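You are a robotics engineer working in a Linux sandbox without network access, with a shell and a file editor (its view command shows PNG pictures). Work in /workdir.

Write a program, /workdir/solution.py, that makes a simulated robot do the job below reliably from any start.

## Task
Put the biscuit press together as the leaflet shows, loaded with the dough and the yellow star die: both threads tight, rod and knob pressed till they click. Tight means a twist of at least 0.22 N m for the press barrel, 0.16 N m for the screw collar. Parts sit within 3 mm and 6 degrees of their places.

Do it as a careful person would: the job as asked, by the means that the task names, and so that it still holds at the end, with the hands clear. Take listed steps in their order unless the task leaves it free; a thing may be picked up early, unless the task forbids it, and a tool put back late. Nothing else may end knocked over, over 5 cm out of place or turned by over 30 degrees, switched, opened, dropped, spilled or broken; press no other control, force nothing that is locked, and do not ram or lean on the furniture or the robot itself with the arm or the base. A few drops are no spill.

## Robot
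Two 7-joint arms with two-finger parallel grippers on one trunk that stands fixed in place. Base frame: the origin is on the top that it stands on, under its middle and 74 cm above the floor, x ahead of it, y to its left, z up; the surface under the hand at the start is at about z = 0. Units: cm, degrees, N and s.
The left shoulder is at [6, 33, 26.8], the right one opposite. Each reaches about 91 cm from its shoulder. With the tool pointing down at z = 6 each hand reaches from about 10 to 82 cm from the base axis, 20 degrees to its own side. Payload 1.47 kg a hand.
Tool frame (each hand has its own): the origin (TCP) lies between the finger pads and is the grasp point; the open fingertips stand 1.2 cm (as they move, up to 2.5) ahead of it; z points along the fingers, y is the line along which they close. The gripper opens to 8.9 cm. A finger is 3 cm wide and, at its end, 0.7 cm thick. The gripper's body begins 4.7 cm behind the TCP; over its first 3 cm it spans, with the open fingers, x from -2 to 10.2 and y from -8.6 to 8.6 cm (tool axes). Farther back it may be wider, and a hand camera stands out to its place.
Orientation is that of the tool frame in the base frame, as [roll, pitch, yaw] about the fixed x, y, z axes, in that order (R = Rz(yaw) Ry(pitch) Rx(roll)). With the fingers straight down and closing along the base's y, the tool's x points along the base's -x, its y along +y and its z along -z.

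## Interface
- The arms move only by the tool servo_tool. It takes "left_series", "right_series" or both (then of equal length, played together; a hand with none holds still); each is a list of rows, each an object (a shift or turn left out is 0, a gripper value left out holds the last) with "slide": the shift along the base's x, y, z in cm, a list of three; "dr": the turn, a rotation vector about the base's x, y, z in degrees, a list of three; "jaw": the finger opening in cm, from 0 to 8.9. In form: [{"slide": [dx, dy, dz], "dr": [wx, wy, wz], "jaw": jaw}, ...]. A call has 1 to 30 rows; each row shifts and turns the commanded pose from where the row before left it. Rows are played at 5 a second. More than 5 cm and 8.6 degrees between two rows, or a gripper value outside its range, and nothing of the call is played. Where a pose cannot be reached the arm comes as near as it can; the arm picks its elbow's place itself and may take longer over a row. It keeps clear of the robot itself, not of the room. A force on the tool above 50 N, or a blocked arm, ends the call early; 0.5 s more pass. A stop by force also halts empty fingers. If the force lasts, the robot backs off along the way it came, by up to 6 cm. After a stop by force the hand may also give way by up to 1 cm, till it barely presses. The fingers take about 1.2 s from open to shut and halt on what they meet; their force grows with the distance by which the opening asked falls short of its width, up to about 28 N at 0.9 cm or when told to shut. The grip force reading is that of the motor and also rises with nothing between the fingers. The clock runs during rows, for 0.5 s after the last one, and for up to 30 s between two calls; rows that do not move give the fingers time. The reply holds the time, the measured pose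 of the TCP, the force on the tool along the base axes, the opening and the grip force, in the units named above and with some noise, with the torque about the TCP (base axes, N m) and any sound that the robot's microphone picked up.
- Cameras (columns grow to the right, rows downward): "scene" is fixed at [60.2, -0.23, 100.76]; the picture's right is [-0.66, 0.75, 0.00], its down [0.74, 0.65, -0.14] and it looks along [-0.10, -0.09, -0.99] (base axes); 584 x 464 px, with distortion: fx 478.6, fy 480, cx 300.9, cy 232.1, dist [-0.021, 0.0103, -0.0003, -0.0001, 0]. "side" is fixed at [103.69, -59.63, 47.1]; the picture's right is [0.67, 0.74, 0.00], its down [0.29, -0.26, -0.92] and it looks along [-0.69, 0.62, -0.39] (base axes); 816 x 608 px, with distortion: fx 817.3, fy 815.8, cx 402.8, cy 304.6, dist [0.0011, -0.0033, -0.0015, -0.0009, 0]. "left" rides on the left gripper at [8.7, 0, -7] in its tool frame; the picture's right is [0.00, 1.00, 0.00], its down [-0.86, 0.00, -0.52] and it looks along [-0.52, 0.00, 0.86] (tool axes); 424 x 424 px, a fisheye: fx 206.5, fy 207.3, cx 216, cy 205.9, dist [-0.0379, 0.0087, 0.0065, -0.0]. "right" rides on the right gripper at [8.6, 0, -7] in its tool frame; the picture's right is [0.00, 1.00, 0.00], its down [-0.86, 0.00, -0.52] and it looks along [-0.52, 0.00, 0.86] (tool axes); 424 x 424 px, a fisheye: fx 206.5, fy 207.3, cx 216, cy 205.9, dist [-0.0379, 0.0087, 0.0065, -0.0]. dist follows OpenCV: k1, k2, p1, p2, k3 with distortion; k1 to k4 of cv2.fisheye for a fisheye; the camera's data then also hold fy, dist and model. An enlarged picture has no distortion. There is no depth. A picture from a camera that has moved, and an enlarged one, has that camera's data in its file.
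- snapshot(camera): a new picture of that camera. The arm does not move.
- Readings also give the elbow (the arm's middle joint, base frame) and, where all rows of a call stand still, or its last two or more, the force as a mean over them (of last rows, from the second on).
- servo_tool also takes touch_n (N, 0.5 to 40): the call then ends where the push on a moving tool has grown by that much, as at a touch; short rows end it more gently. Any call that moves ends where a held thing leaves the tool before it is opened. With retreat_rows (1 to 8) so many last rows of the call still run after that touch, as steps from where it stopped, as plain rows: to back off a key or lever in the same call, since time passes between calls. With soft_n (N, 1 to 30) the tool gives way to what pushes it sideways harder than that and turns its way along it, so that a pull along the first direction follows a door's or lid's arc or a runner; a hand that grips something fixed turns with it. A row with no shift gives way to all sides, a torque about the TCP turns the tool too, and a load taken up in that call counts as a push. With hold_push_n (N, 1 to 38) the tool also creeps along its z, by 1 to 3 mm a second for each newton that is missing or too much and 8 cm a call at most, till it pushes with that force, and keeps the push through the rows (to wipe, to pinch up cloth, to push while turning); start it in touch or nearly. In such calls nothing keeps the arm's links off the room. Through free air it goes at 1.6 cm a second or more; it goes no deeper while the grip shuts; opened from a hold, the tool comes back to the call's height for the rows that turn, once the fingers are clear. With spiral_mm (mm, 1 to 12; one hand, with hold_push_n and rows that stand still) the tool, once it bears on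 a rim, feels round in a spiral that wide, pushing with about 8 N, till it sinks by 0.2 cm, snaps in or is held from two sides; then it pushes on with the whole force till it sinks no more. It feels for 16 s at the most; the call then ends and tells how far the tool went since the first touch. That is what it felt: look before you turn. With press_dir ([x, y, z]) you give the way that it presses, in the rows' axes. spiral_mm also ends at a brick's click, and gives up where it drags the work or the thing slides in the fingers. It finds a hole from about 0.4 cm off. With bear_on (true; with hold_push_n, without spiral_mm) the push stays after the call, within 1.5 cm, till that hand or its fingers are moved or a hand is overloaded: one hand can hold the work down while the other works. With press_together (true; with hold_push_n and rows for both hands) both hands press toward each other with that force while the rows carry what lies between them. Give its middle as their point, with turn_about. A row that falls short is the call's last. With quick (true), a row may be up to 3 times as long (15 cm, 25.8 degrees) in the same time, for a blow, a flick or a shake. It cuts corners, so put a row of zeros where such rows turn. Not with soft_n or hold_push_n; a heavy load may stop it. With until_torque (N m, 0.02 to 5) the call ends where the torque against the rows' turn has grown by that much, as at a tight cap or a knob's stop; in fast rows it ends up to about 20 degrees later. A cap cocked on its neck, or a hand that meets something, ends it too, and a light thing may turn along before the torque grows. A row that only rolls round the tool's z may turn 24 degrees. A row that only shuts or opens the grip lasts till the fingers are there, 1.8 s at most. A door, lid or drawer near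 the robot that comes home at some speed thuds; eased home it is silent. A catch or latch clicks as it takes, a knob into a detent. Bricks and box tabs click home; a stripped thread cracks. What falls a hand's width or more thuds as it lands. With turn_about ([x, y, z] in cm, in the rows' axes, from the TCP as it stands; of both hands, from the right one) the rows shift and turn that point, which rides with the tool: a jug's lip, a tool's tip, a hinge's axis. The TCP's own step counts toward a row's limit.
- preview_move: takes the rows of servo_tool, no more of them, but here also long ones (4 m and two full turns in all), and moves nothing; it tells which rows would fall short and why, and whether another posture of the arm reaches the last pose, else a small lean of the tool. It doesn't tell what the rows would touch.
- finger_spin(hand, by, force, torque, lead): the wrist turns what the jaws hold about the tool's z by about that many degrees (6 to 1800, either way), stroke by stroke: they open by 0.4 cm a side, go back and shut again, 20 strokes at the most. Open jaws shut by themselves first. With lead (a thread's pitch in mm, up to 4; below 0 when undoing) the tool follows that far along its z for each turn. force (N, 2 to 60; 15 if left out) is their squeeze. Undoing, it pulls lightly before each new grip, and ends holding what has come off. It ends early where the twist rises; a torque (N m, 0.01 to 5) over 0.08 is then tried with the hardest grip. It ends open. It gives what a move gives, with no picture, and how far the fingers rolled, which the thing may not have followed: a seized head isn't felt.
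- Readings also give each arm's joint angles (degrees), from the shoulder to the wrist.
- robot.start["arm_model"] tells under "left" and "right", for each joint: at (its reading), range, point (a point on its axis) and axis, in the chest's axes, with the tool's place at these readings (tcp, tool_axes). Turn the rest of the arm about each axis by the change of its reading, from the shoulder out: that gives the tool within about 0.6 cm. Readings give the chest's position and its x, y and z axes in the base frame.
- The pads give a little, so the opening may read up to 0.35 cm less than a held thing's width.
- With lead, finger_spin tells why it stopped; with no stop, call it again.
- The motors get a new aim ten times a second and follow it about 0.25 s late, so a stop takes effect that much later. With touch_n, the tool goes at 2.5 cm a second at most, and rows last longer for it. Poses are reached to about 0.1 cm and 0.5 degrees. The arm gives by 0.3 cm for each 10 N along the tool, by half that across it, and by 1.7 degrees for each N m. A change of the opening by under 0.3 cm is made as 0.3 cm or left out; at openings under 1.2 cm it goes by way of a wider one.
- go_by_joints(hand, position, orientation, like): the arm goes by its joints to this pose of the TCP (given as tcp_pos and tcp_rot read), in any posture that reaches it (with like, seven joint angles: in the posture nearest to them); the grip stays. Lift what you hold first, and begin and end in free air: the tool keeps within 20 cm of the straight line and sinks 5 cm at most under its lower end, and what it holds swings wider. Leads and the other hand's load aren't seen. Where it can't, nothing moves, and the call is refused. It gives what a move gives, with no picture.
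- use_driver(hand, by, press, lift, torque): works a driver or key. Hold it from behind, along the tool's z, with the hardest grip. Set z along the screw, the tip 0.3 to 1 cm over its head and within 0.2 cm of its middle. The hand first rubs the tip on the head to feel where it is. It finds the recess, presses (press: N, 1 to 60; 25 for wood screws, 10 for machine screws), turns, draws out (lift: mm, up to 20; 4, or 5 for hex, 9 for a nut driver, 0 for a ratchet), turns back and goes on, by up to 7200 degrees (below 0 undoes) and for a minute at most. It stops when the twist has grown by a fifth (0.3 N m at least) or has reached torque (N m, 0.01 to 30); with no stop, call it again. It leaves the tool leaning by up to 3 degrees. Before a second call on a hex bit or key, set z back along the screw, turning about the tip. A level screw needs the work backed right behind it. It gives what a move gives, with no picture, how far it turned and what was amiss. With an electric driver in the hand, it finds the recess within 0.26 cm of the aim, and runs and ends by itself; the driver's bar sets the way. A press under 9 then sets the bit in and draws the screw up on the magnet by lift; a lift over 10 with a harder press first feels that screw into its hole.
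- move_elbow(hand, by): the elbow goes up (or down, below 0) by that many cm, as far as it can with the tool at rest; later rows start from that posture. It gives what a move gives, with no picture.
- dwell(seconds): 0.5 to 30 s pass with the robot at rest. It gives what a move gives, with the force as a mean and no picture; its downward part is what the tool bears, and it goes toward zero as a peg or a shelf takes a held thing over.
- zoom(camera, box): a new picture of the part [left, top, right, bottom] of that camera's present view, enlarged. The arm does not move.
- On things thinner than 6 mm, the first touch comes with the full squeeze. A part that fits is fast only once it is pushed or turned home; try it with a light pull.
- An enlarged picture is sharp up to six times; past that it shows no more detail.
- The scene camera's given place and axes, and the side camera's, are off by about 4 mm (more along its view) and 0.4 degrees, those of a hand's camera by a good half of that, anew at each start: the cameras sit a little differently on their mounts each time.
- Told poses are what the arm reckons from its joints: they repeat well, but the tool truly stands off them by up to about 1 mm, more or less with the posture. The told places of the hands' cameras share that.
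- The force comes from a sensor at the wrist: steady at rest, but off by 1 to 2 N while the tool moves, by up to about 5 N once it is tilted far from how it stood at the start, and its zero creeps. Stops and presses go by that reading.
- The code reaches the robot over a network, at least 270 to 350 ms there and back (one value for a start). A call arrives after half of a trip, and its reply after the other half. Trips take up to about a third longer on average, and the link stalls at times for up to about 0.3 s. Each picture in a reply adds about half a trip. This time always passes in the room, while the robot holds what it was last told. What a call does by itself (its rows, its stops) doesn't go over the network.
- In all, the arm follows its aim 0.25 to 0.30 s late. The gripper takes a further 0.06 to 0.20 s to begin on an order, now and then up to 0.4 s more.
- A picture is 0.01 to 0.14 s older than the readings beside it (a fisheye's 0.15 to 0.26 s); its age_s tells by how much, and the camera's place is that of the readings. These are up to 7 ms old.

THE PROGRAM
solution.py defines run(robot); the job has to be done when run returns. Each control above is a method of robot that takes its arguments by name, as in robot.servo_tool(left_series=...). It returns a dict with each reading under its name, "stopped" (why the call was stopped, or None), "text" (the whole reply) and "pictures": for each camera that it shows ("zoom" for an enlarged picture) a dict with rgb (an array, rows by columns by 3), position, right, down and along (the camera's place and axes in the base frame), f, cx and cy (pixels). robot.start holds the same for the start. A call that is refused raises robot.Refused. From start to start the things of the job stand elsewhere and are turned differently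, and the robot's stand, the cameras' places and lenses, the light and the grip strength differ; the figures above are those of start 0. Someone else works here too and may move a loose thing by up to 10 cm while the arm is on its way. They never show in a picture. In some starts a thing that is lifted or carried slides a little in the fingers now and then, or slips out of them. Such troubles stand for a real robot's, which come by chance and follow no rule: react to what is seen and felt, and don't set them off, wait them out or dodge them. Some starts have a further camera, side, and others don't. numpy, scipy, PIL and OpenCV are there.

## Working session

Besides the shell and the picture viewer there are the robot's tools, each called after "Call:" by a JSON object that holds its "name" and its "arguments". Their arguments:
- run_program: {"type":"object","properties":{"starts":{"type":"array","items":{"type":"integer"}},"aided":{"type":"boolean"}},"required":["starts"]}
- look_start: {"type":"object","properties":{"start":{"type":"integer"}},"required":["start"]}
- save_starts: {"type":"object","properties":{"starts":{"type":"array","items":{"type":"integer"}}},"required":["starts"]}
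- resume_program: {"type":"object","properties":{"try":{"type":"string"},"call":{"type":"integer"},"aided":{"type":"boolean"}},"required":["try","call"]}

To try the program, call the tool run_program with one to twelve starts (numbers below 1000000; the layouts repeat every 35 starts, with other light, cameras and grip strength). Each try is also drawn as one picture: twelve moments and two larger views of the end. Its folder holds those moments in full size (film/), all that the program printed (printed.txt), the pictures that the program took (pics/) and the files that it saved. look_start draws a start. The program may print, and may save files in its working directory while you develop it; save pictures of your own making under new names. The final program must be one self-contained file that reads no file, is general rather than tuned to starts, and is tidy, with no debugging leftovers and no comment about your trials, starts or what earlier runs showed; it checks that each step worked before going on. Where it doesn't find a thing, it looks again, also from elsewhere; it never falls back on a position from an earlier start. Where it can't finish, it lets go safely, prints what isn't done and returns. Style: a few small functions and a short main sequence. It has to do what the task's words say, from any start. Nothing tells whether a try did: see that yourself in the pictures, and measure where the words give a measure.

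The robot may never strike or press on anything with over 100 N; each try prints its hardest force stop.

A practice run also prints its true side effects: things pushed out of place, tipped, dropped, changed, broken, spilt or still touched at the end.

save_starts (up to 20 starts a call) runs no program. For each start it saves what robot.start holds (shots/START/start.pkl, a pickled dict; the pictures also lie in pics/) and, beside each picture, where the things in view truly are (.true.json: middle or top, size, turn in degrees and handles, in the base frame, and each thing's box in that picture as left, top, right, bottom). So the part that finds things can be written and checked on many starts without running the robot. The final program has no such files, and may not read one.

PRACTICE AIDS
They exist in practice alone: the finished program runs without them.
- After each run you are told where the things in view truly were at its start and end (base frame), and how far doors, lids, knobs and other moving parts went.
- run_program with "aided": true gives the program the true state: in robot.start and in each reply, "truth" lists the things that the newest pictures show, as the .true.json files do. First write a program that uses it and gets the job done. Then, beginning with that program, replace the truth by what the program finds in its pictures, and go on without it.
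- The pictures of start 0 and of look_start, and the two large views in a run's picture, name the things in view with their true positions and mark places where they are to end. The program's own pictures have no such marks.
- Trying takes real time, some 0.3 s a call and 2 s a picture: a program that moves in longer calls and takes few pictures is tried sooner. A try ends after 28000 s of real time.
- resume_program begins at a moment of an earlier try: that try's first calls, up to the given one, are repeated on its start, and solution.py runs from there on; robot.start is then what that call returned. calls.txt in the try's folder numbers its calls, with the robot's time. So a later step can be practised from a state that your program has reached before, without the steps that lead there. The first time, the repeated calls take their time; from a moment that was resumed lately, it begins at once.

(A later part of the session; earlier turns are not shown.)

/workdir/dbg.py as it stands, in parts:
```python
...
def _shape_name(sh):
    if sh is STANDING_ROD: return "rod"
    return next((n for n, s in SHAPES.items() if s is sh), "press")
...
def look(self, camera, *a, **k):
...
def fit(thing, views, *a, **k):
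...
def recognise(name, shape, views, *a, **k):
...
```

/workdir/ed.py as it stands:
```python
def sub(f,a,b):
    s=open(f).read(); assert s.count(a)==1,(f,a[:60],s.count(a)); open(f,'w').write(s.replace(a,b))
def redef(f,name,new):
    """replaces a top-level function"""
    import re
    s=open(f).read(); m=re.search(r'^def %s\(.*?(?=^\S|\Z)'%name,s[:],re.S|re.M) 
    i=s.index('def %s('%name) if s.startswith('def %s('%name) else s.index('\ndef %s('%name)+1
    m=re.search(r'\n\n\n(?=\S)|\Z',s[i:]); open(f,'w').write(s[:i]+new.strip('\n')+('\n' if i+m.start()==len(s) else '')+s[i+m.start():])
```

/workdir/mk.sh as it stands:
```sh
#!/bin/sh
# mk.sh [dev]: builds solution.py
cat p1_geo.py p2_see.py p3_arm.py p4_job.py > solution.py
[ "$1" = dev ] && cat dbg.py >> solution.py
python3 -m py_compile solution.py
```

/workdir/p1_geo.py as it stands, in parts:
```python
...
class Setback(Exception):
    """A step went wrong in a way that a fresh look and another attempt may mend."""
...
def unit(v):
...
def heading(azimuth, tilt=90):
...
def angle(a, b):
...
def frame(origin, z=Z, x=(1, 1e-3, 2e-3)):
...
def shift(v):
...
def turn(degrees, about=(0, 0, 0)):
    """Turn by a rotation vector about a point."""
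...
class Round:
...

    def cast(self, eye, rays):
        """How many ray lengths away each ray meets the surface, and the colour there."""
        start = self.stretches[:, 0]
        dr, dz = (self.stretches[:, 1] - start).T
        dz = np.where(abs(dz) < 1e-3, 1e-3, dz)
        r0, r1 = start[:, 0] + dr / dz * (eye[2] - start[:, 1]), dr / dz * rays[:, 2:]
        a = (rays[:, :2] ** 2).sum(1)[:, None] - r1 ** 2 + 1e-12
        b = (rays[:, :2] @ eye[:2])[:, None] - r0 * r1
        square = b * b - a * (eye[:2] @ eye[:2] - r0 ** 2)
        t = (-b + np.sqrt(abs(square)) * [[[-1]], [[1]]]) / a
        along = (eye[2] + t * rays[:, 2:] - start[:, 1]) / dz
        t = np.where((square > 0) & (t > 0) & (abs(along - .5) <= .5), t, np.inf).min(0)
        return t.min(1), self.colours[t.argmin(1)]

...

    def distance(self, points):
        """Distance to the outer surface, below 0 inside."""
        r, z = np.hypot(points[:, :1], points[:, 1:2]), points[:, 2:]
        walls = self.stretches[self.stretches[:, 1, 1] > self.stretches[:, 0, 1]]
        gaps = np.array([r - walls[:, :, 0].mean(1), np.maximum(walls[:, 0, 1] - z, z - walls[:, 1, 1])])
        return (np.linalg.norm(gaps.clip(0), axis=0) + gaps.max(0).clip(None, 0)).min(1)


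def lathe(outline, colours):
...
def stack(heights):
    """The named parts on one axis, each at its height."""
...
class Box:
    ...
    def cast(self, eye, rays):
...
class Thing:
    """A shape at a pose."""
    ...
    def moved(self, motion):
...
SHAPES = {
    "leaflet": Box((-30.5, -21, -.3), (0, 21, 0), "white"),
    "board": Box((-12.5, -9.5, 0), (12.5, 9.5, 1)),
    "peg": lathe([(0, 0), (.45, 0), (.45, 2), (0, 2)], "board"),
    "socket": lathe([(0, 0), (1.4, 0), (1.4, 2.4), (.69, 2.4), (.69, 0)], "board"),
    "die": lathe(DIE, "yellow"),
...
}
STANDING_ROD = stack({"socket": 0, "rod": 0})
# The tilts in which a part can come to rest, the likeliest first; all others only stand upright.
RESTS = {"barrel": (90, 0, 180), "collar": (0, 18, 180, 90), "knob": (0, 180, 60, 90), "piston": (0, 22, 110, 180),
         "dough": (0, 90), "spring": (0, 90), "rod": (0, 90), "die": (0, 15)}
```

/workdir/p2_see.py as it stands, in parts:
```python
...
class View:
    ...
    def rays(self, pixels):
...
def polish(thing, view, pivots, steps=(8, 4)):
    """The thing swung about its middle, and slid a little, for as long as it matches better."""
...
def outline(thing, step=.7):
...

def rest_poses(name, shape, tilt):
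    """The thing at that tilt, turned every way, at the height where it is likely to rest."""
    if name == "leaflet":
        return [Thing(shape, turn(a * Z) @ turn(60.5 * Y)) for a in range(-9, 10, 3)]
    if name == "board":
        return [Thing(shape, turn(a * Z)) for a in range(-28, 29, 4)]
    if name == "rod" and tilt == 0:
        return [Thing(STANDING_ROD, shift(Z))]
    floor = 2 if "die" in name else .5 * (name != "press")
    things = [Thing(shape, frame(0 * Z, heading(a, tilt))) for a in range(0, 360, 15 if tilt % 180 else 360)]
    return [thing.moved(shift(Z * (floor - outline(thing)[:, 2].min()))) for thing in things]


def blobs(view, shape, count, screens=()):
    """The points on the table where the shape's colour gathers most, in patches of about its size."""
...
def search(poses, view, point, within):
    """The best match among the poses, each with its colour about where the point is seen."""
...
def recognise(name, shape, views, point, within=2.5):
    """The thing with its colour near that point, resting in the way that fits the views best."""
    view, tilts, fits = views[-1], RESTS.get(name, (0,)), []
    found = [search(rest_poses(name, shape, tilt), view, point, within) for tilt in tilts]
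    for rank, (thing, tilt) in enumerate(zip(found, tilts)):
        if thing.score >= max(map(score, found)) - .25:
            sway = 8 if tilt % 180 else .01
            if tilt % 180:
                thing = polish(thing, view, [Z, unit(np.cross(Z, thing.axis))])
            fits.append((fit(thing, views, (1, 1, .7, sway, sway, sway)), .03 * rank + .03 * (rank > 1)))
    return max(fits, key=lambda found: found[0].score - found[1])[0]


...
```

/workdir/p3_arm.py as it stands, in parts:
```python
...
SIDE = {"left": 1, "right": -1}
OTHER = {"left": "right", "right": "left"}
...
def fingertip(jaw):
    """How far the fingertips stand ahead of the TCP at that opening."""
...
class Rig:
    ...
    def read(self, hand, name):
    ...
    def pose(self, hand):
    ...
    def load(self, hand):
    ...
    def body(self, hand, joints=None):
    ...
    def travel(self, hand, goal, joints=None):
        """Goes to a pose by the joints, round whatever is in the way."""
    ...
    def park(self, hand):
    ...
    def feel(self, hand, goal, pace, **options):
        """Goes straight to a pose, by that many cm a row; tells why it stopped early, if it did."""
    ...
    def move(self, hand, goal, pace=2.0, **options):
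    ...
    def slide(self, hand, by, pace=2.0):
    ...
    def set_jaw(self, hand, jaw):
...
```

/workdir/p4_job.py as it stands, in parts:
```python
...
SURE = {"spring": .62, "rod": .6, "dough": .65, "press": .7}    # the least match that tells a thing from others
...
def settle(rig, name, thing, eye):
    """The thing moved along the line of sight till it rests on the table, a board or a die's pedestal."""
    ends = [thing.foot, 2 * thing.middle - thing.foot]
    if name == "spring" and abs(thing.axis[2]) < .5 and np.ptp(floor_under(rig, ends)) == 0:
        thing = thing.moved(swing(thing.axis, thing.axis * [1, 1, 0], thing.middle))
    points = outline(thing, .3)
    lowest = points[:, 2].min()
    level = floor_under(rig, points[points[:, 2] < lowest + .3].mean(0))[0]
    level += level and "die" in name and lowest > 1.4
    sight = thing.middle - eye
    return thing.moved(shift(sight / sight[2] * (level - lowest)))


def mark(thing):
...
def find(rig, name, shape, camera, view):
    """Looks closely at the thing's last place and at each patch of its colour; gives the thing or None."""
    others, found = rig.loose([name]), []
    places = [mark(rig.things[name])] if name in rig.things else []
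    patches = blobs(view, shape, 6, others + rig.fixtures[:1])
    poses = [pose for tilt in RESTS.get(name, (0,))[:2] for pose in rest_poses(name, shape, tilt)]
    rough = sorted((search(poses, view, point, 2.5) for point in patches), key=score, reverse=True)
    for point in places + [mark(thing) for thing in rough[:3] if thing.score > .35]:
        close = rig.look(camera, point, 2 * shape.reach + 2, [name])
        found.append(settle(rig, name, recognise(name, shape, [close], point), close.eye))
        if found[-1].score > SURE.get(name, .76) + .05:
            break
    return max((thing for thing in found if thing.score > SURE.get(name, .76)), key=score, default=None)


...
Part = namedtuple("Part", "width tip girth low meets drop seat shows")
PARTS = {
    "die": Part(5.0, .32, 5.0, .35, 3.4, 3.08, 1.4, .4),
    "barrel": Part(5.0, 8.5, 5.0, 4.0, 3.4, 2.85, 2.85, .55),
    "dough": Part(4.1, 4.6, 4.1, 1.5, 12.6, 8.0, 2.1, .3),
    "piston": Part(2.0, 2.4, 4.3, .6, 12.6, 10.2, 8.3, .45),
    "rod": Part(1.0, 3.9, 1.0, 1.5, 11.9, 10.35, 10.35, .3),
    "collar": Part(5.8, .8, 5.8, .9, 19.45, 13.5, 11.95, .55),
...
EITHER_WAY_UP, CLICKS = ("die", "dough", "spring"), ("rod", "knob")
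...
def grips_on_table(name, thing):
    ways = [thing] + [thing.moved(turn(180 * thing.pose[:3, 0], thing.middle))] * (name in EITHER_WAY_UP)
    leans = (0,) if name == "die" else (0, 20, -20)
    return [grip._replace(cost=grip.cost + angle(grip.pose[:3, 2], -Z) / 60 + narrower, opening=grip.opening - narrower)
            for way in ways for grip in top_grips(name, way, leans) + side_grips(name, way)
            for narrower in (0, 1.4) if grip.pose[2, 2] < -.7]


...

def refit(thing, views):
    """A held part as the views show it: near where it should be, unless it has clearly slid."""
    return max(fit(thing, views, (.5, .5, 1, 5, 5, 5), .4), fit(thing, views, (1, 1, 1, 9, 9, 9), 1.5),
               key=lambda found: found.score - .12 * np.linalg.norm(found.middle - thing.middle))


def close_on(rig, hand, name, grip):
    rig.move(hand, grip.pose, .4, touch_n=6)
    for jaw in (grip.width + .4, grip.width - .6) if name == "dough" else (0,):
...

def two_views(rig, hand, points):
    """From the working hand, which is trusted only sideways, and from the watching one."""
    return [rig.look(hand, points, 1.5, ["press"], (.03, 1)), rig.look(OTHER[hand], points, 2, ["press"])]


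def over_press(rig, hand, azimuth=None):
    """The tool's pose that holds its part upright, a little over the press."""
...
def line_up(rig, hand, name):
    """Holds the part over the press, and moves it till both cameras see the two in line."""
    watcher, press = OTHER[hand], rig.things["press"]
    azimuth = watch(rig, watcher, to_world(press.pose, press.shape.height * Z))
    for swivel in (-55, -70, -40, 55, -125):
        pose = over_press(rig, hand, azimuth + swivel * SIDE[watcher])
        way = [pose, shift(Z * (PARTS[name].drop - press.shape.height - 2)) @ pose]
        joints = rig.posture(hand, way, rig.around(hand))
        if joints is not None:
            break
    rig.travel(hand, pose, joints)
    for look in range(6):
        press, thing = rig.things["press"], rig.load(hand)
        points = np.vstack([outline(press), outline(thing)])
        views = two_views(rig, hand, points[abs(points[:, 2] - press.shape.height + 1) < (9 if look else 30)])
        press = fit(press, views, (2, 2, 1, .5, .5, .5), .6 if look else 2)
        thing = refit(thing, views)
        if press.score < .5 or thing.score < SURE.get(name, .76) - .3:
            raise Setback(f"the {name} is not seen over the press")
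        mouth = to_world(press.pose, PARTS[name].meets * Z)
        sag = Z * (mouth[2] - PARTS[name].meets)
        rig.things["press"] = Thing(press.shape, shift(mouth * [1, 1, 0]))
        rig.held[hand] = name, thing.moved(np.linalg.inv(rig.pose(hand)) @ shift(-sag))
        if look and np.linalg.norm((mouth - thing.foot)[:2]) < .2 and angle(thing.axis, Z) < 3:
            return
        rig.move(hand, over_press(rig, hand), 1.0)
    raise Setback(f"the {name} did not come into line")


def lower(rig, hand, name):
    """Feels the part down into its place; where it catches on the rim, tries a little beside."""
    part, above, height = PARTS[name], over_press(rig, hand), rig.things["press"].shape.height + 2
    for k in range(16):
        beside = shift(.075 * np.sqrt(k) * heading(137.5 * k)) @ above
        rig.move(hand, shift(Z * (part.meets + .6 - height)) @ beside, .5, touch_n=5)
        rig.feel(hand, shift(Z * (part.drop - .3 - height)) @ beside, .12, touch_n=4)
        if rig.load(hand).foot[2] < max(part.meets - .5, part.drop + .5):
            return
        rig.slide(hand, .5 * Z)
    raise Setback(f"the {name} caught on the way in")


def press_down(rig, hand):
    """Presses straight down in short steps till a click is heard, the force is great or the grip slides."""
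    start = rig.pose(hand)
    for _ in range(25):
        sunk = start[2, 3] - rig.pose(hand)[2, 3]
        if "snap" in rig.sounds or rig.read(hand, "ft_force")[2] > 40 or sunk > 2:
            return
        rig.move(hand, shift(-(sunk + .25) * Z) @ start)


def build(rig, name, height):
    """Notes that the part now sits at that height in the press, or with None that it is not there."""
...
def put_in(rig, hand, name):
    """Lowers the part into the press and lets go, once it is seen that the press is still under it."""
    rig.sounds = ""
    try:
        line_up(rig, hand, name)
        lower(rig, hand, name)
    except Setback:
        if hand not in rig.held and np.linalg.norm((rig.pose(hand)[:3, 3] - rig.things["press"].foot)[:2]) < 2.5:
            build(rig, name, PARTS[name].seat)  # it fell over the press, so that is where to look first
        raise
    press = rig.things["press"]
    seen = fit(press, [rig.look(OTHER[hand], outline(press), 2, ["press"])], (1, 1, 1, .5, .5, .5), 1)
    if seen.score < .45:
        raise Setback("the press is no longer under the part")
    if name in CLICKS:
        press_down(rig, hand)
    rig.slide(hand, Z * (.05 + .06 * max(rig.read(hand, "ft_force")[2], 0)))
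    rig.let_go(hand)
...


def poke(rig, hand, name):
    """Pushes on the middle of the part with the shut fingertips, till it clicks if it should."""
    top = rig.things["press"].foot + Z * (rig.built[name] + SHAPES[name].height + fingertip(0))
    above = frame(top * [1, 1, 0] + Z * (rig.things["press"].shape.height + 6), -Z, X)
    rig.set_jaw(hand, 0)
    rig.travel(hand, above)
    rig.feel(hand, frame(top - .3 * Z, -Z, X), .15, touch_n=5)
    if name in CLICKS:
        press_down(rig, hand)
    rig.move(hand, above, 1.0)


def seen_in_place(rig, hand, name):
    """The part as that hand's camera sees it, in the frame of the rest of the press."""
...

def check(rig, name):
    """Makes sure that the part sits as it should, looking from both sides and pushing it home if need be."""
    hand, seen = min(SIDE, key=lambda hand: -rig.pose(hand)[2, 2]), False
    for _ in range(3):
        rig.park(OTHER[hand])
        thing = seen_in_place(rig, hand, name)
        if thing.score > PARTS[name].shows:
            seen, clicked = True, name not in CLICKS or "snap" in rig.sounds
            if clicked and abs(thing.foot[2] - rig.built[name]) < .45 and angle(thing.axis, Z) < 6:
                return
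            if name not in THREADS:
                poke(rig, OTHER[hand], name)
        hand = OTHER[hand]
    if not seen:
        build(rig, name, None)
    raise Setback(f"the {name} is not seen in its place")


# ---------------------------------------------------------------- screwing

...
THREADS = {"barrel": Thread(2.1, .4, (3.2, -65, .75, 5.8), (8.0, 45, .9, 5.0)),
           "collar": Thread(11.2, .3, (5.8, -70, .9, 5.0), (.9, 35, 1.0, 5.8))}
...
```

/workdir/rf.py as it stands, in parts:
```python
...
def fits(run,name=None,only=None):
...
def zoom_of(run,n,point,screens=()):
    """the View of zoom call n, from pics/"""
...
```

```bash
cd /workdir && cat > /tmp/c.py <<'E'
from ed import *
sub('p1_geo.py','''STANDING_ROD = stack({"socket": 0, "rod": 0})
''','''# The rod is a mirror: upright it takes the table's colour, lying down it shines but for its flanks.
STANDING_ROD = stack({"socket": 0, "rod": 0})
LYING_ROD = lathe([(0, 0), (.43, 0), (.43, 9.2), (.28, 9.2), (.28, 10.5), (0, 10.5)], "metal")
''')
sub('p1_geo.py','''    def distance(self, points):
        return (cdist(points, self.centres) - self.radii).min(1)
''','''    def cast(self, eye, rays):
        t = rays @ (self.centres - eye).T / (rays ** 2).sum(1)[:, None]
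        miss = np.linalg.norm(eye + t[..., None] * rays[:, None] - self.centres, axis=2)
        return np.where((miss < self.radii) & (t > 0), t, np.inf).min(1), None

    def distance(self, points):
        return (cdist(points, self.centres) - self.radii).min(1)
''')
sub('p2_see.py','''    floor = 2 if "die" in name else .5 * (name != "press")
''','''    shape, floor = LYING_ROD if name == "rod" else shape, 2 if "die" in name else .5 * (name != "press")
''')
sub('p2_see.py','''            fits.append((fit(thing, views, (1, 1, .7, sway, sway, sway)), .03 * rank + .03 * (rank > 1)))
''','''            for way in [thing] + [end_for_end(thing)] * (thing.shape is LYING_ROD):
                fits.append((fit(way, views, (1, 1, .7, sway, sway, sway)), .03 * rank + .03 * (rank > 1)))
''')
sub('p2_see.py','''def rest_poses(''','''def end_for_end(thing):
    return thing.moved(turn(180 * thing.pose[:3, 0], thing.middle))


def rest_poses(''')
sub('p4_job.py','''[thing.moved(turn(180 * thing.pose[:3, 0], thing.middle))] * (name in EITHER_WAY_UP)''','''[end_for_end(thing)] * (name in EITHER_WAY_UP)''')
sub('p4_job.py','''    if name == "spring" and abs(thing.axis[2]) < .5''','''    if name in ("spring", "rod") and abs(thing.axis[2]) < .5''')
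sub('p4_job.py','''    others, found = rig.loose([name]), []
    places = [mark(rig.things[name])] if name in rig.things else []
    patches = blobs(view, shape, 6, others + rig.fixtures[:1])
''','''    places, found = [mark(rig.things[name])] if name in rig.things else [], []
    patches = blobs(view, shape, 6, rig.loose([name]) + view.screens + [rig.body(hand) for hand in SIDE])
''')
redef('p4_job.py','refit','''
def refit(thing, views):
    """A held part as the views show it: near where it should be, unless it has clearly slid."""
    if thing.shape is SHAPES["rod"]:            # too faint to be told from its background when searched for widely
        return fit(thing, views, (.2, .2, .01, .01, .01, .01), .3)
    return max(fit(thing, views, (.5, .5, 1, 5, 5, 5), .4), fit(thing, views, (1, 1, 1, 9, 9, 9), 1.5),
               key=lambda found: found.score - .12 * np.linalg.norm(found.middle - thing.middle))
''')
redef('p4_job.py','two_views','''
def sight(rig, hand, name, near):
    """The press and the part held over it, as the cameras see them."""
    press, thing = rig.things["press"], rig.load(hand)
    points = np.vstack([outline(press), outline(thing)])
    points = points[abs(points[:, 2] - press.shape.height + 1) < (9 if near else 30)]
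    if name == "rod":                           # it shows only against the piston, so heights are taken as known
        views, loose = [rig.look(hand, points, 1.5, ["press"])], (2, 2, .01, .01, .01, .01)
    else:                                       # the working hand's view is trusted only sideways
        views = [rig.look(hand, points, 1.5, ["press"], (.03, 1)), rig.look(OTHER[hand], points, 2, ["press"])]
        loose = (2, 2, 1, .5, .5, .5)
    press, thing = fit(press, views, loose, .6 if near else 2), refit(thing, views)
    if press.score < .5 or thing.score < SURE.get(name, .76) - .33:
        raise Setback(f"the {name} is not seen over the press")
    return press, thing
''')
sub('p4_job.py','''        press, thing = rig.things["press"], rig.load(hand)
        points = np.vstack([outline(press), outline(thing)])
        views = two_views(rig, hand, points[abs(points[:, 2] - press.shape.height + 1) < (9 if look else 30)])
        press = fit(press, views, (2, 2, 1, .5, .5, .5), .6 if look else 2)
        thing = refit(thing, views)
        if press.score < .5 or thing.score < SURE.get(name, .76) - .3:
            raise Setback(f"the {name} is not seen over the press")
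''','''        press, thing = sight(rig, hand, name, look > 0)
''')
sub('p4_job.py','''"""Holds the part over the press, and moves it till both cameras see the two in line."""''','''"""Holds the part over the press, and moves it till the two are seen in line."""''')
sub('p4_job.py','''Part(1.0, 3.9, 1.0, 1.5, 11.9, 10.35, 10.35, .3)''','''Part(1.0, 3.9, 1.0, 1.5, 12.2, 10.35, 10.35, .3)''')
redef('p4_job.py','lower','''
def lower(rig, hand, name):
    """Feels the part down into its place; where it catches on a rim, tries beside, most along the fingers' width."""
    part, above, height = PARTS[name], over_press(rig, hand), rig.things["press"].shape.height + 2
    spacing, count = (.16, 70) if name == "rod" else (.075, 16)
    spots = [spacing * np.sqrt(k) * heading(137.5 * k + 50 * rig.setbacks) for k in range(count)]
    for spot in (spot for spot in spots if abs(spot @ above[:3, 1]) < .33):
        rig.move(hand, shift(spot + Z * (part.meets + .6 - height)) @ above, .5, touch_n=5)
        rig.feel(hand, shift(spot + Z * (part.drop - .3 - height)) @ above, .12, touch_n=4)
        foot = rig.load(hand).foot[2]
        if foot < max((part.meets + part.drop) / 2, part.drop + .5):
            return
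        rig.slide(hand, Z * max(part.meets + .6 - foot, .5))
    raise Setback(f"the {name} caught on the way in")
''')
redef('p4_job.py','press_down','''
def clicked(rig, name):
    return name not in CLICKS or "snap" in rig.sounds


def press_down(rig, hand, name):
    """Presses straight down in short steps till the part has clicked, the force is great or the dough gives."""
    start = rig.pose(hand)
    for _ in range(25):
        sunk = start[2, 3] - rig.pose(hand)[2, 3]
        if clicked(rig, name) or rig.read(hand, "ft_force")[2] > 40 or sunk > 1.4 + .15 * rig.setbacks:
            return
        rig.move(hand, shift(-(sunk + .25) * Z) @ start)
''')
sub('p4_job.py','''    if name in CLICKS:
        press_down(rig, hand)
    rig.slide(hand, Z * (.05''','''    press_down(rig, hand, name)
    if name == "rod" and not clicked(rig, name):
        rig.slide(hand, 6 * Z, 1.0)
        raise Setback("the rod did not click")
    rig.slide(hand, Z * (.05''')
redef('p4_job.py','poke','''
def poke(rig, hand, name):
    """Pushes on the part with the shut fingertips, till it clicks if it should; tells whether it is down."""
    top = rig.things["press"].foot + Z * (rig.built[name] + SHAPES[name].height + fingertip(0))
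    above = frame(top * [1, 1, 0] + Z * (rig.things["press"].shape.height + 6), -Z, X)
    rig.set_jaw(hand, 0)
    rig.travel(hand, above)
    rig.feel(hand, frame(top - .3 * Z, -Z, X), .15, touch_n=5)
    down = rig.pose(hand)[2, 3] < top[2] + .35
    press_down(rig, hand, name)
    rig.move(hand, above, 1.0)
    return down
''')
redef('p4_job.py','check','''
def check(rig, name):
    """Makes sure that the part sits as it should, looking from both sides and pushing it home if need be."""
    hand, seen = min(SIDE, key=lambda hand: -rig.pose(hand)[2, 2]), False
    for _ in range(3):
        rig.park(OTHER[hand])
        thing = seen_in_place(rig, hand, name)
        if thing.score > PARTS[name].shows:
            seen = True
            sits = abs(thing.foot[2] - rig.built[name]) < (1 if name == "dough" else .45) and angle(thing.axis, Z) < 6
            if name not in (*THREADS, "dough") and not (sits and clicked(rig, name)):
                sits = poke(rig, OTHER[hand], name)
            if sits and clicked(rig, name):
                return
        hand = OTHER[hand]
    if not (clicked(rig, name) if name == "rod" else seen):
        build(rig, name, None)
    raise Setback(f"the {name} is not seen in its place")
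''')
sub('dbg.py','if sh is STANDING_ROD: return "rod"','if sh is STANDING_ROD or sh is LYING_ROD: return "rod"')
E
python3 - < /tmp/c.py && sh mk.sh dev && cat > /tmp/c.py <<'E'
exec(open('rf.py').read())
run='021_start17'
rng=np.random.default_rng(0)
V={n:zoom_of(run,n,[56.5,-15,.5]) for n in (417,420,422)}
for ns in ((417,),(420,),(420,422)):
    for k in range(4):
        p=np.array([56.3,-14.9,.5])+np.r_[rng.uniform(-2,2,2),0]
        t=recognise('rod',SHAPES['rod'],[V[n] for n in ns],p); print(ns,f"{t.score:.2f} {t.middle} {t.axis}")
E
python3 - < /tmp/c.py
```

```text
(417,) 0.80 [ 55.94 -14.84   0.37] [-0.94  0.31  0.14]
(417,) 0.85 [ 56.37 -14.99   0.41] [-0.9   0.29 -0.33]
(417,) 0.85 [ 56.48 -15.03   0.37] [-0.88  0.28 -0.37]
(417,) 0.80 [ 55.94 -14.84   0.37] [-0.94  0.31  0.13]
(420,) 0.80 [ 56.61 -15.01   0.15] [-0.94  0.34  0.06]
(420,) 0.71 [ 56.68 -15.18   0.1 ] [ 0.92 -0.25 -0.31]
(420,) 0.73 [ 56.56 -15.01   0.65] [-0.96  0.27  0.07]
(420,) 0.69 [ 56.87 -15.16   0.49] [ 0.9  -0.22 -0.36]
(420, 422) 0.70 [ 56.84 -15.15   0.6 ] [ 0.86 -0.22  0.47]
(420, 422) 0.76 [ 57.39 -15.33   0.  ] [ 0.73 -0.21  0.65]
(420, 422) 0.78 [ 57.19 -15.32  -1.33] [ 0.79 -0.23  0.57]
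(420, 422) 0.70 [ 56.93 -15.1   -0.08] [-0.91  0.33  0.26]
```

```bash
cd /workdir && cat > /tmp/d.py <<'E'
from ed import *
redef('p2_see.py','recognise','''
def recognise(name, shape, views, point, within=2.5):
    """The thing with its colour near that point, resting in the way that fits the views best."""
    view, tilts, fits = views[-1], RESTS.get(name, (0,)), []
    found = [search(rest_poses(name, shape, tilt), view, point, within) for tilt in tilts]
    for rank, (thing, tilt) in enumerate(zip(found, tilts)):
        if thing.score < max(map(score, found)) - .25:
            continue
        ways, sway = [thing], (.01, .01, .01)
        if thing.shape is LYING_ROD:
            ways, sway = [polish(way, view, [Z], (8, 4, 2)) for way in (thing, end_for_end(thing))], (.5, .5, 3)
        elif tilt % 180:
            ways, sway = [polish(thing, view, [Z, unit(np.cross(Z, thing.axis))])], (8, 8, 8)
        fits += [(fit(way, views, (1, 1, .7, *sway)), .03 * rank + .03 * (rank > 1)) for way in ways]
    return max(fits, key=lambda found: found[0].score - found[1])[0]
''')
E
python3 - < /tmp/d.py; cat >> /tmp/c.py <<'E'
for ns in ((417,),(420,),(422,),(420,422)):
    t=Thing(LYING_ROD,frame([61.5,-16.35,.5],[-.96,.27,0]))
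    print([round(fit(polish(w,V[ns[-1]],[Z],(8,4,2)),[V[n] for n in ns],(1,1,.7,.5,.5,3)).score,2) for w in (t,end_for_end(t))])
for n,p in ((415,[19,-43,.5]),(354,[18.5,-42,.5]),(355,[18,-42,.5]),(416,[18,-42,.5])):
    v=zoom_of(run,n,p); print(n,[round(recognise('rod',SHAPES['rod'],[v],np.array(p)+np.r_[rng.uniform(-4,4,2),0]).score,2) for k in range(4)])
E
python3 - < /tmp/c.py
```

```text
(417,) 0.84 [ 55.96 -14.85   0.47] [-0.95  0.31  0.  ]
(417,) 0.84 [ 55.97 -14.86   0.43] [-0.95  0.31  0.  ]
(417,) 0.84 [ 55.97 -14.85   0.45] [-0.95  0.31  0.  ]
(417,) 0.85 [ 55.95 -14.84   0.47] [-0.95  0.31  0.  ]
(420,) 0.79 [ 56.58 -15.     0.56] [-0.94  0.34  0.  ]
(420,) 0.81 [ 56.56 -15.06   0.62] [-0.94  0.33  0.  ]
(420,) 0.79 [ 56.58 -15.     0.55] [-0.94  0.34  0.  ]
(420,) 0.80 [ 56.58 -15.01   0.54] [-0.94  0.34  0.  ]
(420, 422) 0.75 [ 56.56 -15.04   0.33] [ 0.95 -0.3  -0.  ]
(420, 422) 0.74 [ 56.58 -15.02   0.51] [ 0.95 -0.31 -0.  ]
(420, 422) 0.75 [ 56.55 -14.93   0.74] [-0.96  0.29  0.  ]
(420, 422) 0.82 [ 56.65 -14.9   -0.31] [-0.95  0.31 -0.01]
[np.float64(0.85), np.float64(0.79)]
[np.float64(0.82), np.float64(0.69)]
[np.float64(0.87), np.float64(0.8)]
[np.float64(0.82), np.float64(0.75)]
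415 [np.float64(0.42), np.float64(0.35), np.float64(0.3), np.float64(0.31)]
354 [np.float64(0.57), np.float64(0.3), np.float64(0.57), np.float64(0.31)]
355 [np.float64(0.33), np.float64(0.3), np.float64(0.59), np.float64(0.58)]
416 [np.float64(0.58), np.float64(0.41), np.float64(0.43), np.float64(0.49)]
```

```bash
cd /workdir && cat > /tmp/c.py <<'E'
exec(open('rf.py').read())
run='021_start17'
V={n:zoom_of(run,n,[56.5,-15,.5]) for n in (417,420,422)}
for ns in ((417,),(420,),(422,),(420,422)):
    rng=np.random.default_rng(0); views=[V[n] for n in ns]; v=views[-1]; A=[];B=[];C=[]
    for k in range(6):
        p=np.array([56.3,-14.9,.5])+np.r_[rng.uniform(-2,2,2),0]
        t=search([q.moved(turn(k*2.5*Z)) for q in rest_poses('rod',SHAPES['rod'],90)],v,p,2.5)
        ws=sorted([polish(w,v,[Z],(8,4,2,1)) for w in (t,end_for_end(t))],key=lambda t:t.axis[0])
        A.append(f"{ws[0].score:.2f}/{ws[1].score:.2f}({np.degrees(np.arctan2(ws[0].axis[1],-ws[0].axis[0])):.0f})")
        fs=[fit(w,views,(1,1,.7,.5,.5,3)) for w in ws]; B.append(f"{fs[0].score:.2f}/{fs[1].score:.2f}")
        fs=[fit(w,views,(.3,.3,.5,.01,.01,.01)) for w in ws]; C.append(f"{fs[0].score:.2f}/{fs[1].score:.2f}")
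    print(ns,*A,'\n   ',*B,'\n   ',*C)
E
python3 - < /tmp/c.py
```

```text
(417,) 0.86/0.82(18) 0.81/0.80(18) 0.83/0.78(18) 0.85/0.82(17) 0.84/0.78(18) 0.84/0.80(18) 
    0.83/0.79 0.84/0.80 0.83/0.79 0.84/0.79 0.83/0.80 0.84/0.79 
    0.83/0.79 0.86/0.80 0.83/0.78 0.86/0.80 0.83/0.78 0.86/0.80
(420,) 0.79/0.73(18) 0.79/0.64(20) 0.80/0.70(19) 0.78/0.70(20) 0.77/0.70(20) 0.80/0.71(20) 
    0.79/0.69 0.80/0.68 0.80/0.59 0.82/0.60 0.81/0.72 0.79/0.64 
    0.78/0.70 0.82/0.65 0.81/0.70 0.80/0.69 0.78/0.71 0.81/0.73
(422,) 0.80/0.80(18) 0.83/0.78(18) 0.80/0.77(17) 0.72/0.78(19) 0.79/0.78(18) 0.78/0.76(18) 
    0.85/0.74 0.84/0.76 0.83/0.79 0.70/0.74 0.84/0.66 0.82/0.74 
    0.85/0.74 0.79/0.74 0.76/0.77 0.69/0.74 0.84/0.68 0.79/0.74
(420, 422) 0.80/0.80(18) 0.83/0.78(18) 0.80/0.77(17) 0.72/0.78(19) 0.79/0.78(18) 0.78/0.76(18) 
    0.82/0.75 0.79/0.74 0.74/0.75 0.80/0.74 0.82/0.73 0.79/0.75 
    0.82/0.74 0.79/0.74 0.77/0.74 0.69/0.74 0.78/0.73 0.80/0.73
```

```bash
cd /workdir && cat > /tmp/d.py <<'E'
from ed import *
redef('p2_see.py','recognise','''
def recognise(name, shape, views, point, within=2.5):
    """The thing with its colour near that point, resting in the way that fits the views best."""
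    view, tilts, fits = views[-1], RESTS.get(name, (0,)), []
    found = [search(rest_poses(name, shape, tilt), view, point, within) for tilt in tilts]
    for rank, (thing, tilt) in enumerate(zip(found, tilts)):
        if thing.score < max(map(score, found)) - .25:
            continue
        sway = .01, .01, .01
        if thing.shape is LYING_ROD:            # its thin end shows best in the first view, which is the steepest
            thing = max((polish(way, views[0], [Z], (8, 4, 2)) for way in (thing, end_for_end(thing))), key=score)
            sway = .5, .5, 3
        elif tilt % 180:
            thing, sway = polish(thing, view, [Z, unit(np.cross(Z, thing.axis))]), (8, 8, 8)
        fits.append((fit(thing, views, (1, 1, .7, *sway)), .03 * rank + .03 * (rank > 1)))
    return max(fits, key=lambda found: found[0].score - found[1])[0]
''')
E
python3 - < /tmp/d.py; sh mk.sh dev; cat > /tmp/c.py <<'E'
exec(open('rf.py').read())
run='021_start17'
rng=np.random.default_rng(0)
V={n:zoom_of(run,n,[56.5,-15,.5]) for n in (417,420,422)}
for ns in ((420,),(420,422)):
    for k in range(8):
        p=np.array([56.3,-14.9,.5])+np.r_[rng.uniform(-2,2,2),0]
        t=recognise('rod',SHAPES['rod'],[V[n] for n in ns],p); print(f"{t.score:.2f} {t.middle} {t.axis[0]:.2f}",end='; ')
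    print()
E
python3 - < /tmp/c.py; grep -h "rec rod" runs/0*/log.txt | grep "tilt 0.0" | awk '{print $5}' | sort | uniq -c | tr '\n' ' '
```

```text
0.79 [ 56.58 -15.     0.55] -0.94; 0.78 [ 56.58 -15.     0.58] -0.94; 0.79 [ 56.58 -15.     0.55] -0.94; 0.81 [ 56.57 -15.05   0.56] -0.94; 0.79 [ 56.58 -15.     0.56] -0.94; 0.81 [ 56.56 -15.06   0.62] -0.94; 0.79 [ 56.58 -15.     0.55] -0.94; 0.80 [ 56.58 -15.01   0.54] -0.94; 
0.74 [ 56.59 -14.99   0.66] -0.94; 0.73 [ 56.57 -15.     0.56] -0.94; 0.74 [ 56.59 -14.99   0.69] -0.94; 0.74 [ 56.6  -14.99   0.8 ] -0.94; 0.73 [ 56.61 -15.     0.83] -0.94; 0.72 [ 56.58 -14.98   0.64] -0.94; 0.73 [ 56.6  -14.99   0.83] -0.94; 0.73 [ 56.6  -14.99   0.84] -0.94; 
      1 0.63       3 0.68       1 0.69       1 0.70       1 0.71      13 0.72       4 0.73       4 0.74       4 0.75       2 0.76       3 0.77       1 0.78       1 0.79 
```

Call:
{"name": "run_program", "arguments": {"starts": [17,36,39,18,8,19], "aided": true}}

```text
start 17: the program ran to its end; ended at 1144 s after 573 calls; force stops 0; side effects: none; picture: runs/022_start17/film.png
truly, at the start (base frame, cm): press foot ring middle [41.9, -11.6, 1.7], turned 84.0 degrees; star die middle [50.5, -35.5, 2.4], turned 89.0 degrees; chilled dough log middle [36.1, -34.6, 4.1], turned 1.0 degrees; piston middle [59.9, 4.3, 2.4], turned -93.0 degrees; long spring middle [41.5, 4.0, 3.8], turned -142.0 degrees; press barrel middle [35.2, -40.8, 3.5], turned 37.0 degrees; plunger rod middle [38.0, 16.0, 6.3], turned 90.0 degrees; screw collar middle [45.2, 10.2, 2.3], turned -103.0 degrees; palm knob middle [48.0, 25.0, 1.6], turned -56.0 degrees; plunger board middle [46.0, 11.0, 1.7], turned 90.0 degrees; biscuit press leaflet middle [19.9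, -2.3, 13.3], turned 92.0 degrees; flower die middle [54.6, -29.6, 2.4], turned 89.0 degrees; die board middle [46.0, -35.4, 1.0], turned 89.0 degrees; heart die middle [54.4, -41.6, 2.4], turned 89.0 degrees
truly, at the end (base frame, cm): press foot ring middle [41.7, -11.6, 1.7], turned 81.0 degrees; star die middle [41.8, -11.7, 1.8], turned 31.0 degrees; chilled dough log middle [41.8, -11.6, 5.2], turned 33.0 degrees; piston middle [41.7, -11.6, 10.1], turned -132.0 degrees; long spring middle [41.7, -11.7, 16.5], turned -159.0 degrees; press barrel middle [41.7, -11.6, 7.4], turned -28.0 degrees; plunger rod middle [41.7, -11.6, 15.6], turned 54.0 degrees; screw collar middle [41.7, -11.6, 12.5], turned 46.0 degrees; palm knob middle [41.7, -11.6, 21.2], turned -71.0 degrees; die board middle [46.0, -35.4, 1.0], turned 89.0 degrees; heart die middle [54.4, -41.6, 2.4], turned 89.0 degrees; flower die middle [54.6, -29.6, 2.4], turned 89.0 degrees; plunger board middle [46.0, 11.0, 1.7], turned 90.0 degrees
The press is together.

start 36: the program ran to its end; ended at 2447 s after 1280 calls; force stops 0; side effects: press dough broken; picture: runs/022_start36/film.png
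truly, at the start (base frame, cm): press foot ring middle [47.7, -0.2, 1.7], turned 116.0 degrees; star die middle [53.5, -21.6, 2.4], turned 97.0 degrees; chilled dough log middle [43.3, -15.7, 4.1], turned 35.0 degrees; piston middle [34.7, 10.4, 2.4], turned 125.0 degrees; long spring middle [34.5, 33.7, 1.0], turned -173.0 degrees; press barrel middle [48.5, -30.4, 3.5], turned 175.0 degrees; plunger rod middle [36.1, 26.4, 6.3], turned 94.0 degrees; screw collar middle [52.4, 15.4, 2.3], turned -100.0 degrees; palm knob middle [52.7, 33.3, 1.6], turned 96.0 degrees; biscuit press leaflet middle [18.7, 5.4, 13.3], turned 89.0 degrees; plunger board middle [44.4, 22.0, 1.7], turned 94.0 degrees; flower die middle [56.7, -15.2, 2.4], turned 97.0 degrees; die board middle [49.0, -22.2, 1.0], turned 97.0 degrees; heart die middle [58.2, -27.1, 2.4], turned 97.0 degrees
truly, at the end (base frame, cm): press foot ring middle [48.7, 0.6, 1.7], turned 111.0 degrees; star die middle [48.6, 0.7, 1.8], turned 42.0 degrees; chilled dough log middle [48.9, 0.7, 5.0], turned -159.0 degrees; piston middle [48.7, 0.6, 9.6], turned 92.0 degrees; long spring middle [48.8, 0.6, 16.5], turned 52.0 degrees; press barrel middle [48.7, 0.6, 7.3], turned 66.0 degrees; plunger rod middle [48.7, 0.6, 15.1], turned 63.0 degrees; screw collar middle [48.7, 0.6, 12.5], turned 42.0 degrees; palm knob middle [48.7, 0.6, 20.9], turned 59.0 degrees; plunger board middle [44.4, 22.1, 1.7], turned 94.0 degrees; die board middle [49.0, -22.2, 1.0], turned 97.0 degrees; heart die middle [58.2, -27.1, 2.4], turned 97.0 degrees; biscuit press leaflet middle [18.7, 5.4, 13.3], turned 89.0 degrees; flower die middle [56.7, -15.2, 2.4], turned 97.0 degrees
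Setback: the barrel slipped from the fingers.
Setback: the dough slipped from the fingers.
Setback: the rod did not click.
Setback: the knob is not seen in its place.
Setback: the knob is not seen in its place.
Setback: the knob is not seen in its place.
Setback: the knob is not seen in its place.
Setback: the knob is not seen in its place.
Setback: the knob is not seen in its place.
Setback: the knob is not seen in its place.
Setback: the knob is not seen in its place.
Setback: the knob is not seen in its place.
Not done: knob.

start 39: the program ran to its end; ended at 1349 s after 670 calls; force stops 0; side effects: none; picture: runs/022_start39/film.png
truly, at the start (base frame, cm): press foot ring middle [45.1, -1.7, 1.7], turned 108.0 degrees; star die middle [49.7, -25.7, 2.4], turned 81.0 degrees; chilled dough log middle [38.3, -9.3, 2.0], turned 169.0 degrees; piston middle [58.7, 18.4, 2.8], turned -4.0 degrees; long spring middle [58.3, 9.9, 1.0], turned 3.0 degrees; press barrel middle [47.5, -18.1, 3.5], turned 159.0 degrees; plunger rod middle [38.6, 27.9, 6.3], turned 90.0 degrees; screw collar middle [47.2, 15.3, 2.3], turned -93.0 degrees; palm knob middle [46.7, 30.2, 2.6], turned 136.0 degrees; flower die middle [54.6, -20.4, 2.4], turned 81.0 degrees; die board middle [45.2, -25.0, 1.0], turned 81.0 degrees; plunger board middle [46.5, 22.9, 1.7], turned 90.0 degrees; heart die middle [52.7, -32.3, 2.4], turned 81.0 degrees; biscuit press leaflet middle [18.8, -4.4, 13.3], turned 94.0 degrees
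truly, at the end (base frame, cm): press foot ring middle [44.8, -2.0, 1.7], turned 105.0 degrees; star die middle [44.9, -2.0, 1.8], turned 20.0 degrees; chilled dough log middle [44.7, -2.0, 5.2], turned 66.0 degrees; piston middle [44.8, -2.0, 10.1], turned -37.0 degrees; long spring middle [44.9, -1.9, 16.5], turned -56.0 degrees; press barrel middle [44.8, -2.0, 7.4], turned -51.0 degrees; plunger rod middle [44.9, -1.9, 15.6], turned -115.0 degrees; screw collar middle [44.8, -2.0, 12.5], turned 51.0 degrees; palm knob middle [44.9, -1.9, 21.2], turned 107.0 degrees; heart die middle [52.7, -32.3, 2.4], turned 81.0 degrees; die board middle [45.2, -25.0, 1.0], turned 81.0 degrees; plunger board middle [46.5, 22.9, 1.7], turned 90.0 degrees; flower die middle [54.6, -20.4, 2.4], turned 81.0 degrees; biscuit press leaflet middle [18.8, -4.4, 13.3], turned 94.0 degrees
Setback: the rod slipped from the fingers.
Setback: stopped in row 10 (left hand): the force on the tool changed by as much as was asked; the commanded pose now lies on the row's line, as far along as the tool got.
The press is together.

start 18: the program ran to its end; ended at 1120 s after 552 calls; force stops 0; side effects: none; picture: runs/022_start18/film.png
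truly, at the start (base frame, cm): press foot ring middle [47.5, -5.2, 1.7], turned 81.0 degrees; star die middle [49.9, -22.7, 2.4], turned 93.0 degrees; chilled dough log middle [43.9, -15.5, 4.1], turned -84.0 degrees; piston middle [37.7, 10.2, 2.4], turned 51.0 degrees; long spring middle [56.0, 11.9, 3.8], turned 156.0 degrees; press barrel middle [36.3, -29.3, 3.5], turned 37.0 degrees; plunger rod middle [38.0, 26.0, 6.3], turned 90.0 degrees; screw collar middle [54.3, 23.2, 2.3], turned -143.0 degrees; palm knob middle [57.3, 38.0, 1.6], turned -83.0 degrees; plunger board middle [46.0, 21.0, 1.7], turned 90.0 degrees; flower die middle [53.6, -16.6, 2.4], turned 93.0 degrees; die board middle [45.4, -23.0, 1.0], turned 93.0 degrees; heart die middle [54.2, -28.5, 2.4], turned 93.0 degrees; biscuit press leaflet middle [19.7, 3.8, 13.3], turned 90.0 degrees
truly, at the end (base frame, cm): press foot ring middle [48.2, -5.2, 1.7], turned 76.0 degrees; star die middle [48.3, -5.2, 1.8], turned 33.0 degrees; chilled dough log middle [48.2, -5.2, 5.2], turned -85.0 degrees; piston middle [48.3, -5.3, 10.1], turned 61.0 degrees; long spring middle [48.2, -5.2, 16.5], turned 121.0 degrees; press barrel middle [48.2, -5.2, 7.4], turned -51.0 degrees; plunger rod middle [48.3, -5.3, 15.6], turned 53.0 degrees; screw collar middle [48.2, -5.2, 12.5], turned -1.0 degrees; palm knob middle [48.3, -5.3, 21.2], turned 27.0 degrees; die board middle [45.4, -23.0, 1.0], turned 93.0 degrees; heart die middle [54.2, -28.5, 2.4], turned 93.0 degrees; plunger board middle [46.0, 21.0, 1.7], turned 90.0 degrees; flower die middle [53.6, -16.6, 2.4], turned 93.0 degrees; biscuit press leaflet middle [19.7, 3.8, 13.3], turned 90.0 degrees
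The press is together.

start 8: the program ran to its end; ended at 1208 s after 600 calls; force stops 0; side effects: none; picture: runs/022_start8/film.png
truly, at the start (base frame, cm): press foot ring middle [43.5, 2.7, 1.7], turned 56.0 degrees; star die middle [50.3, -19.0, 2.4], turned 87.0 degrees; chilled dough log middle [36.4, -9.8, 4.1], turned -87.0 degrees; piston middle [56.1, 17.1, 2.8], turned 0.0 degrees; long spring middle [36.1, 17.8, 3.8], turned -77.0 degrees; press barrel middle [42.5, -26.3, 3.5], turned 141.0 degrees; plunger rod middle [38.0, 31.0, 6.3], turned 90.0 degrees; screw collar middle [59.3, 26.7, 2.1], turned 180.0 degrees; palm knob middle [50.1, 39.7, 1.6], turned 9.0 degrees; biscuit press leaflet middle [20.5, 2.7, 13.3], turned 90.0 degrees; plunger board middle [46.0, 26.0, 1.7], turned 90.0 degrees; flower die middle [54.6, -13.2, 2.4], turned 87.0 degrees; die board middle [45.8, -18.7, 1.0], turned 87.0 degrees; heart die middle [54.0, -25.1, 2.4], turned 87.0 degrees
truly, at the end (base frame, cm): press foot ring middle [43.9, 4.0, 1.7], turned 57.0 degrees; star die middle [43.9, 4.0, 1.8], turned 47.0 degrees; chilled dough log middle [44.0, 4.0, 5.1], turned -48.0 degrees; piston middle [43.8, 3.9, 9.9], turned -37.0 degrees; long spring middle [43.8, 4.1, 16.5], turned -108.0 degrees; press barrel middle [43.9, 4.0, 7.4], turned -24.0 degrees; plunger rod middle [43.8, 3.9, 15.3], turned 52.0 degrees; screw collar middle [43.9, 4.0, 12.5], turned -34.0 degrees; palm knob middle [43.8, 3.9, 21.0], turned -49.0 degrees; plunger board middle [46.0, 26.1, 1.7], turned 90.0 degrees; heart die middle [54.0, -25.1, 2.4], turned 87.0 degrees; die board middle [45.8, -18.7, 1.0], turned 87.0 degrees; flower die middle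 [54.6, -13.2, 2.4], turned 87.0 degrees; biscuit press leaflet middle [20.5, 2.7, 13.3], turned 90.0 degrees
Setback: the barrel did not come into line.
Setback: the knob is no longer where it was.
The press is together.

start 19: the program ran to its end; ended at 54 s after 29 calls; force stops 0; side effects: none; picture: runs/022_start19/film.png
truly, at the start (base frame, cm): press foot ring middle [44.3, -0.5, 1.7], turned 81.0 degrees; star die middle [48.9, -23.1, 2.4], turned 94.0 degrees; chilled dough log middle [36.6, -15.6, 4.1], turned 166.0 degrees; piston middle [59.8, 20.9, 2.4], turned 163.0 degrees; long spring middle [37.1, 34.0, 1.0], turned 2.0 degrees; press barrel middle [34.9, -31.5, 3.5], turned 57.0 degrees; plunger rod middle [38.0, 26.0, 6.3], turned 90.0 degrees; screw collar middle [36.8, 10.8, 2.1], turned 77.0 degrees; palm knob middle [48.9, 32.2, 1.6], turned 171.0 degrees; biscuit press leaflet middle [18.8, -1.8, 13.3], turned 92.0 degrees; flower die middle [52.5, -16.8, 2.4], turned 94.0 degrees; plunger board middle [46.0, 21.0, 1.7], turned 90.0 degrees; die board middle [44.4, -23.4, 1.0], turned 94.0 degrees; heart die middle [53.3, -28.8, 2.4], turned 94.0 degrees
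truly, at the end (base frame, cm): press foot ring middle [44.3, -0.5, 1.7], turned 81.0 degrees; star die middle [48.9, -23.1, 2.4], turned 94.0 degrees; chilled dough log middle [36.6, -15.6, 4.1], turned 166.0 degrees; piston middle [59.8, 20.9, 2.4], turned 163.0 degrees; long spring middle [37.1, 34.0, 1.0], turned 2.0 degrees; press barrel middle [34.9, -31.5, 3.5], turned 57.0 degrees; plunger rod middle [38.0, 26.0, 6.3], turned 90.0 degrees; screw collar middle [36.8, 10.8, 2.1], turned 77.0 degrees; palm knob middle [48.9, 32.2, 1.6], turned 171.0 degrees; plunger board middle [46.0, 21.0, 1.7], turned 90.0 degrees; die board middle [44.4, -23.4, 1.0], turned 94.0 degrees; heart die middle [53.3, -28.8, 2.4], turned 94.0 degrees; flower die middle [52.5, -16.8, 2.4], turned 94.0 degrees
Setback: there is no free way for the arm.
Setback: there is no free way for the arm.
Setback: there is no free way for the arm.
Setback: there is no free way for the arm.
Setback: there is no free way for the arm.
Setback: there is no free way for the arm.
Setback: there is no free way for the arm.
Setback: there is no free way for the arm.
Setback: there is no free way for the arm.
Setback: there is no free way for the arm.
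Not done: die, barrel, dough, piston, rod, collar, spring, knob.
```

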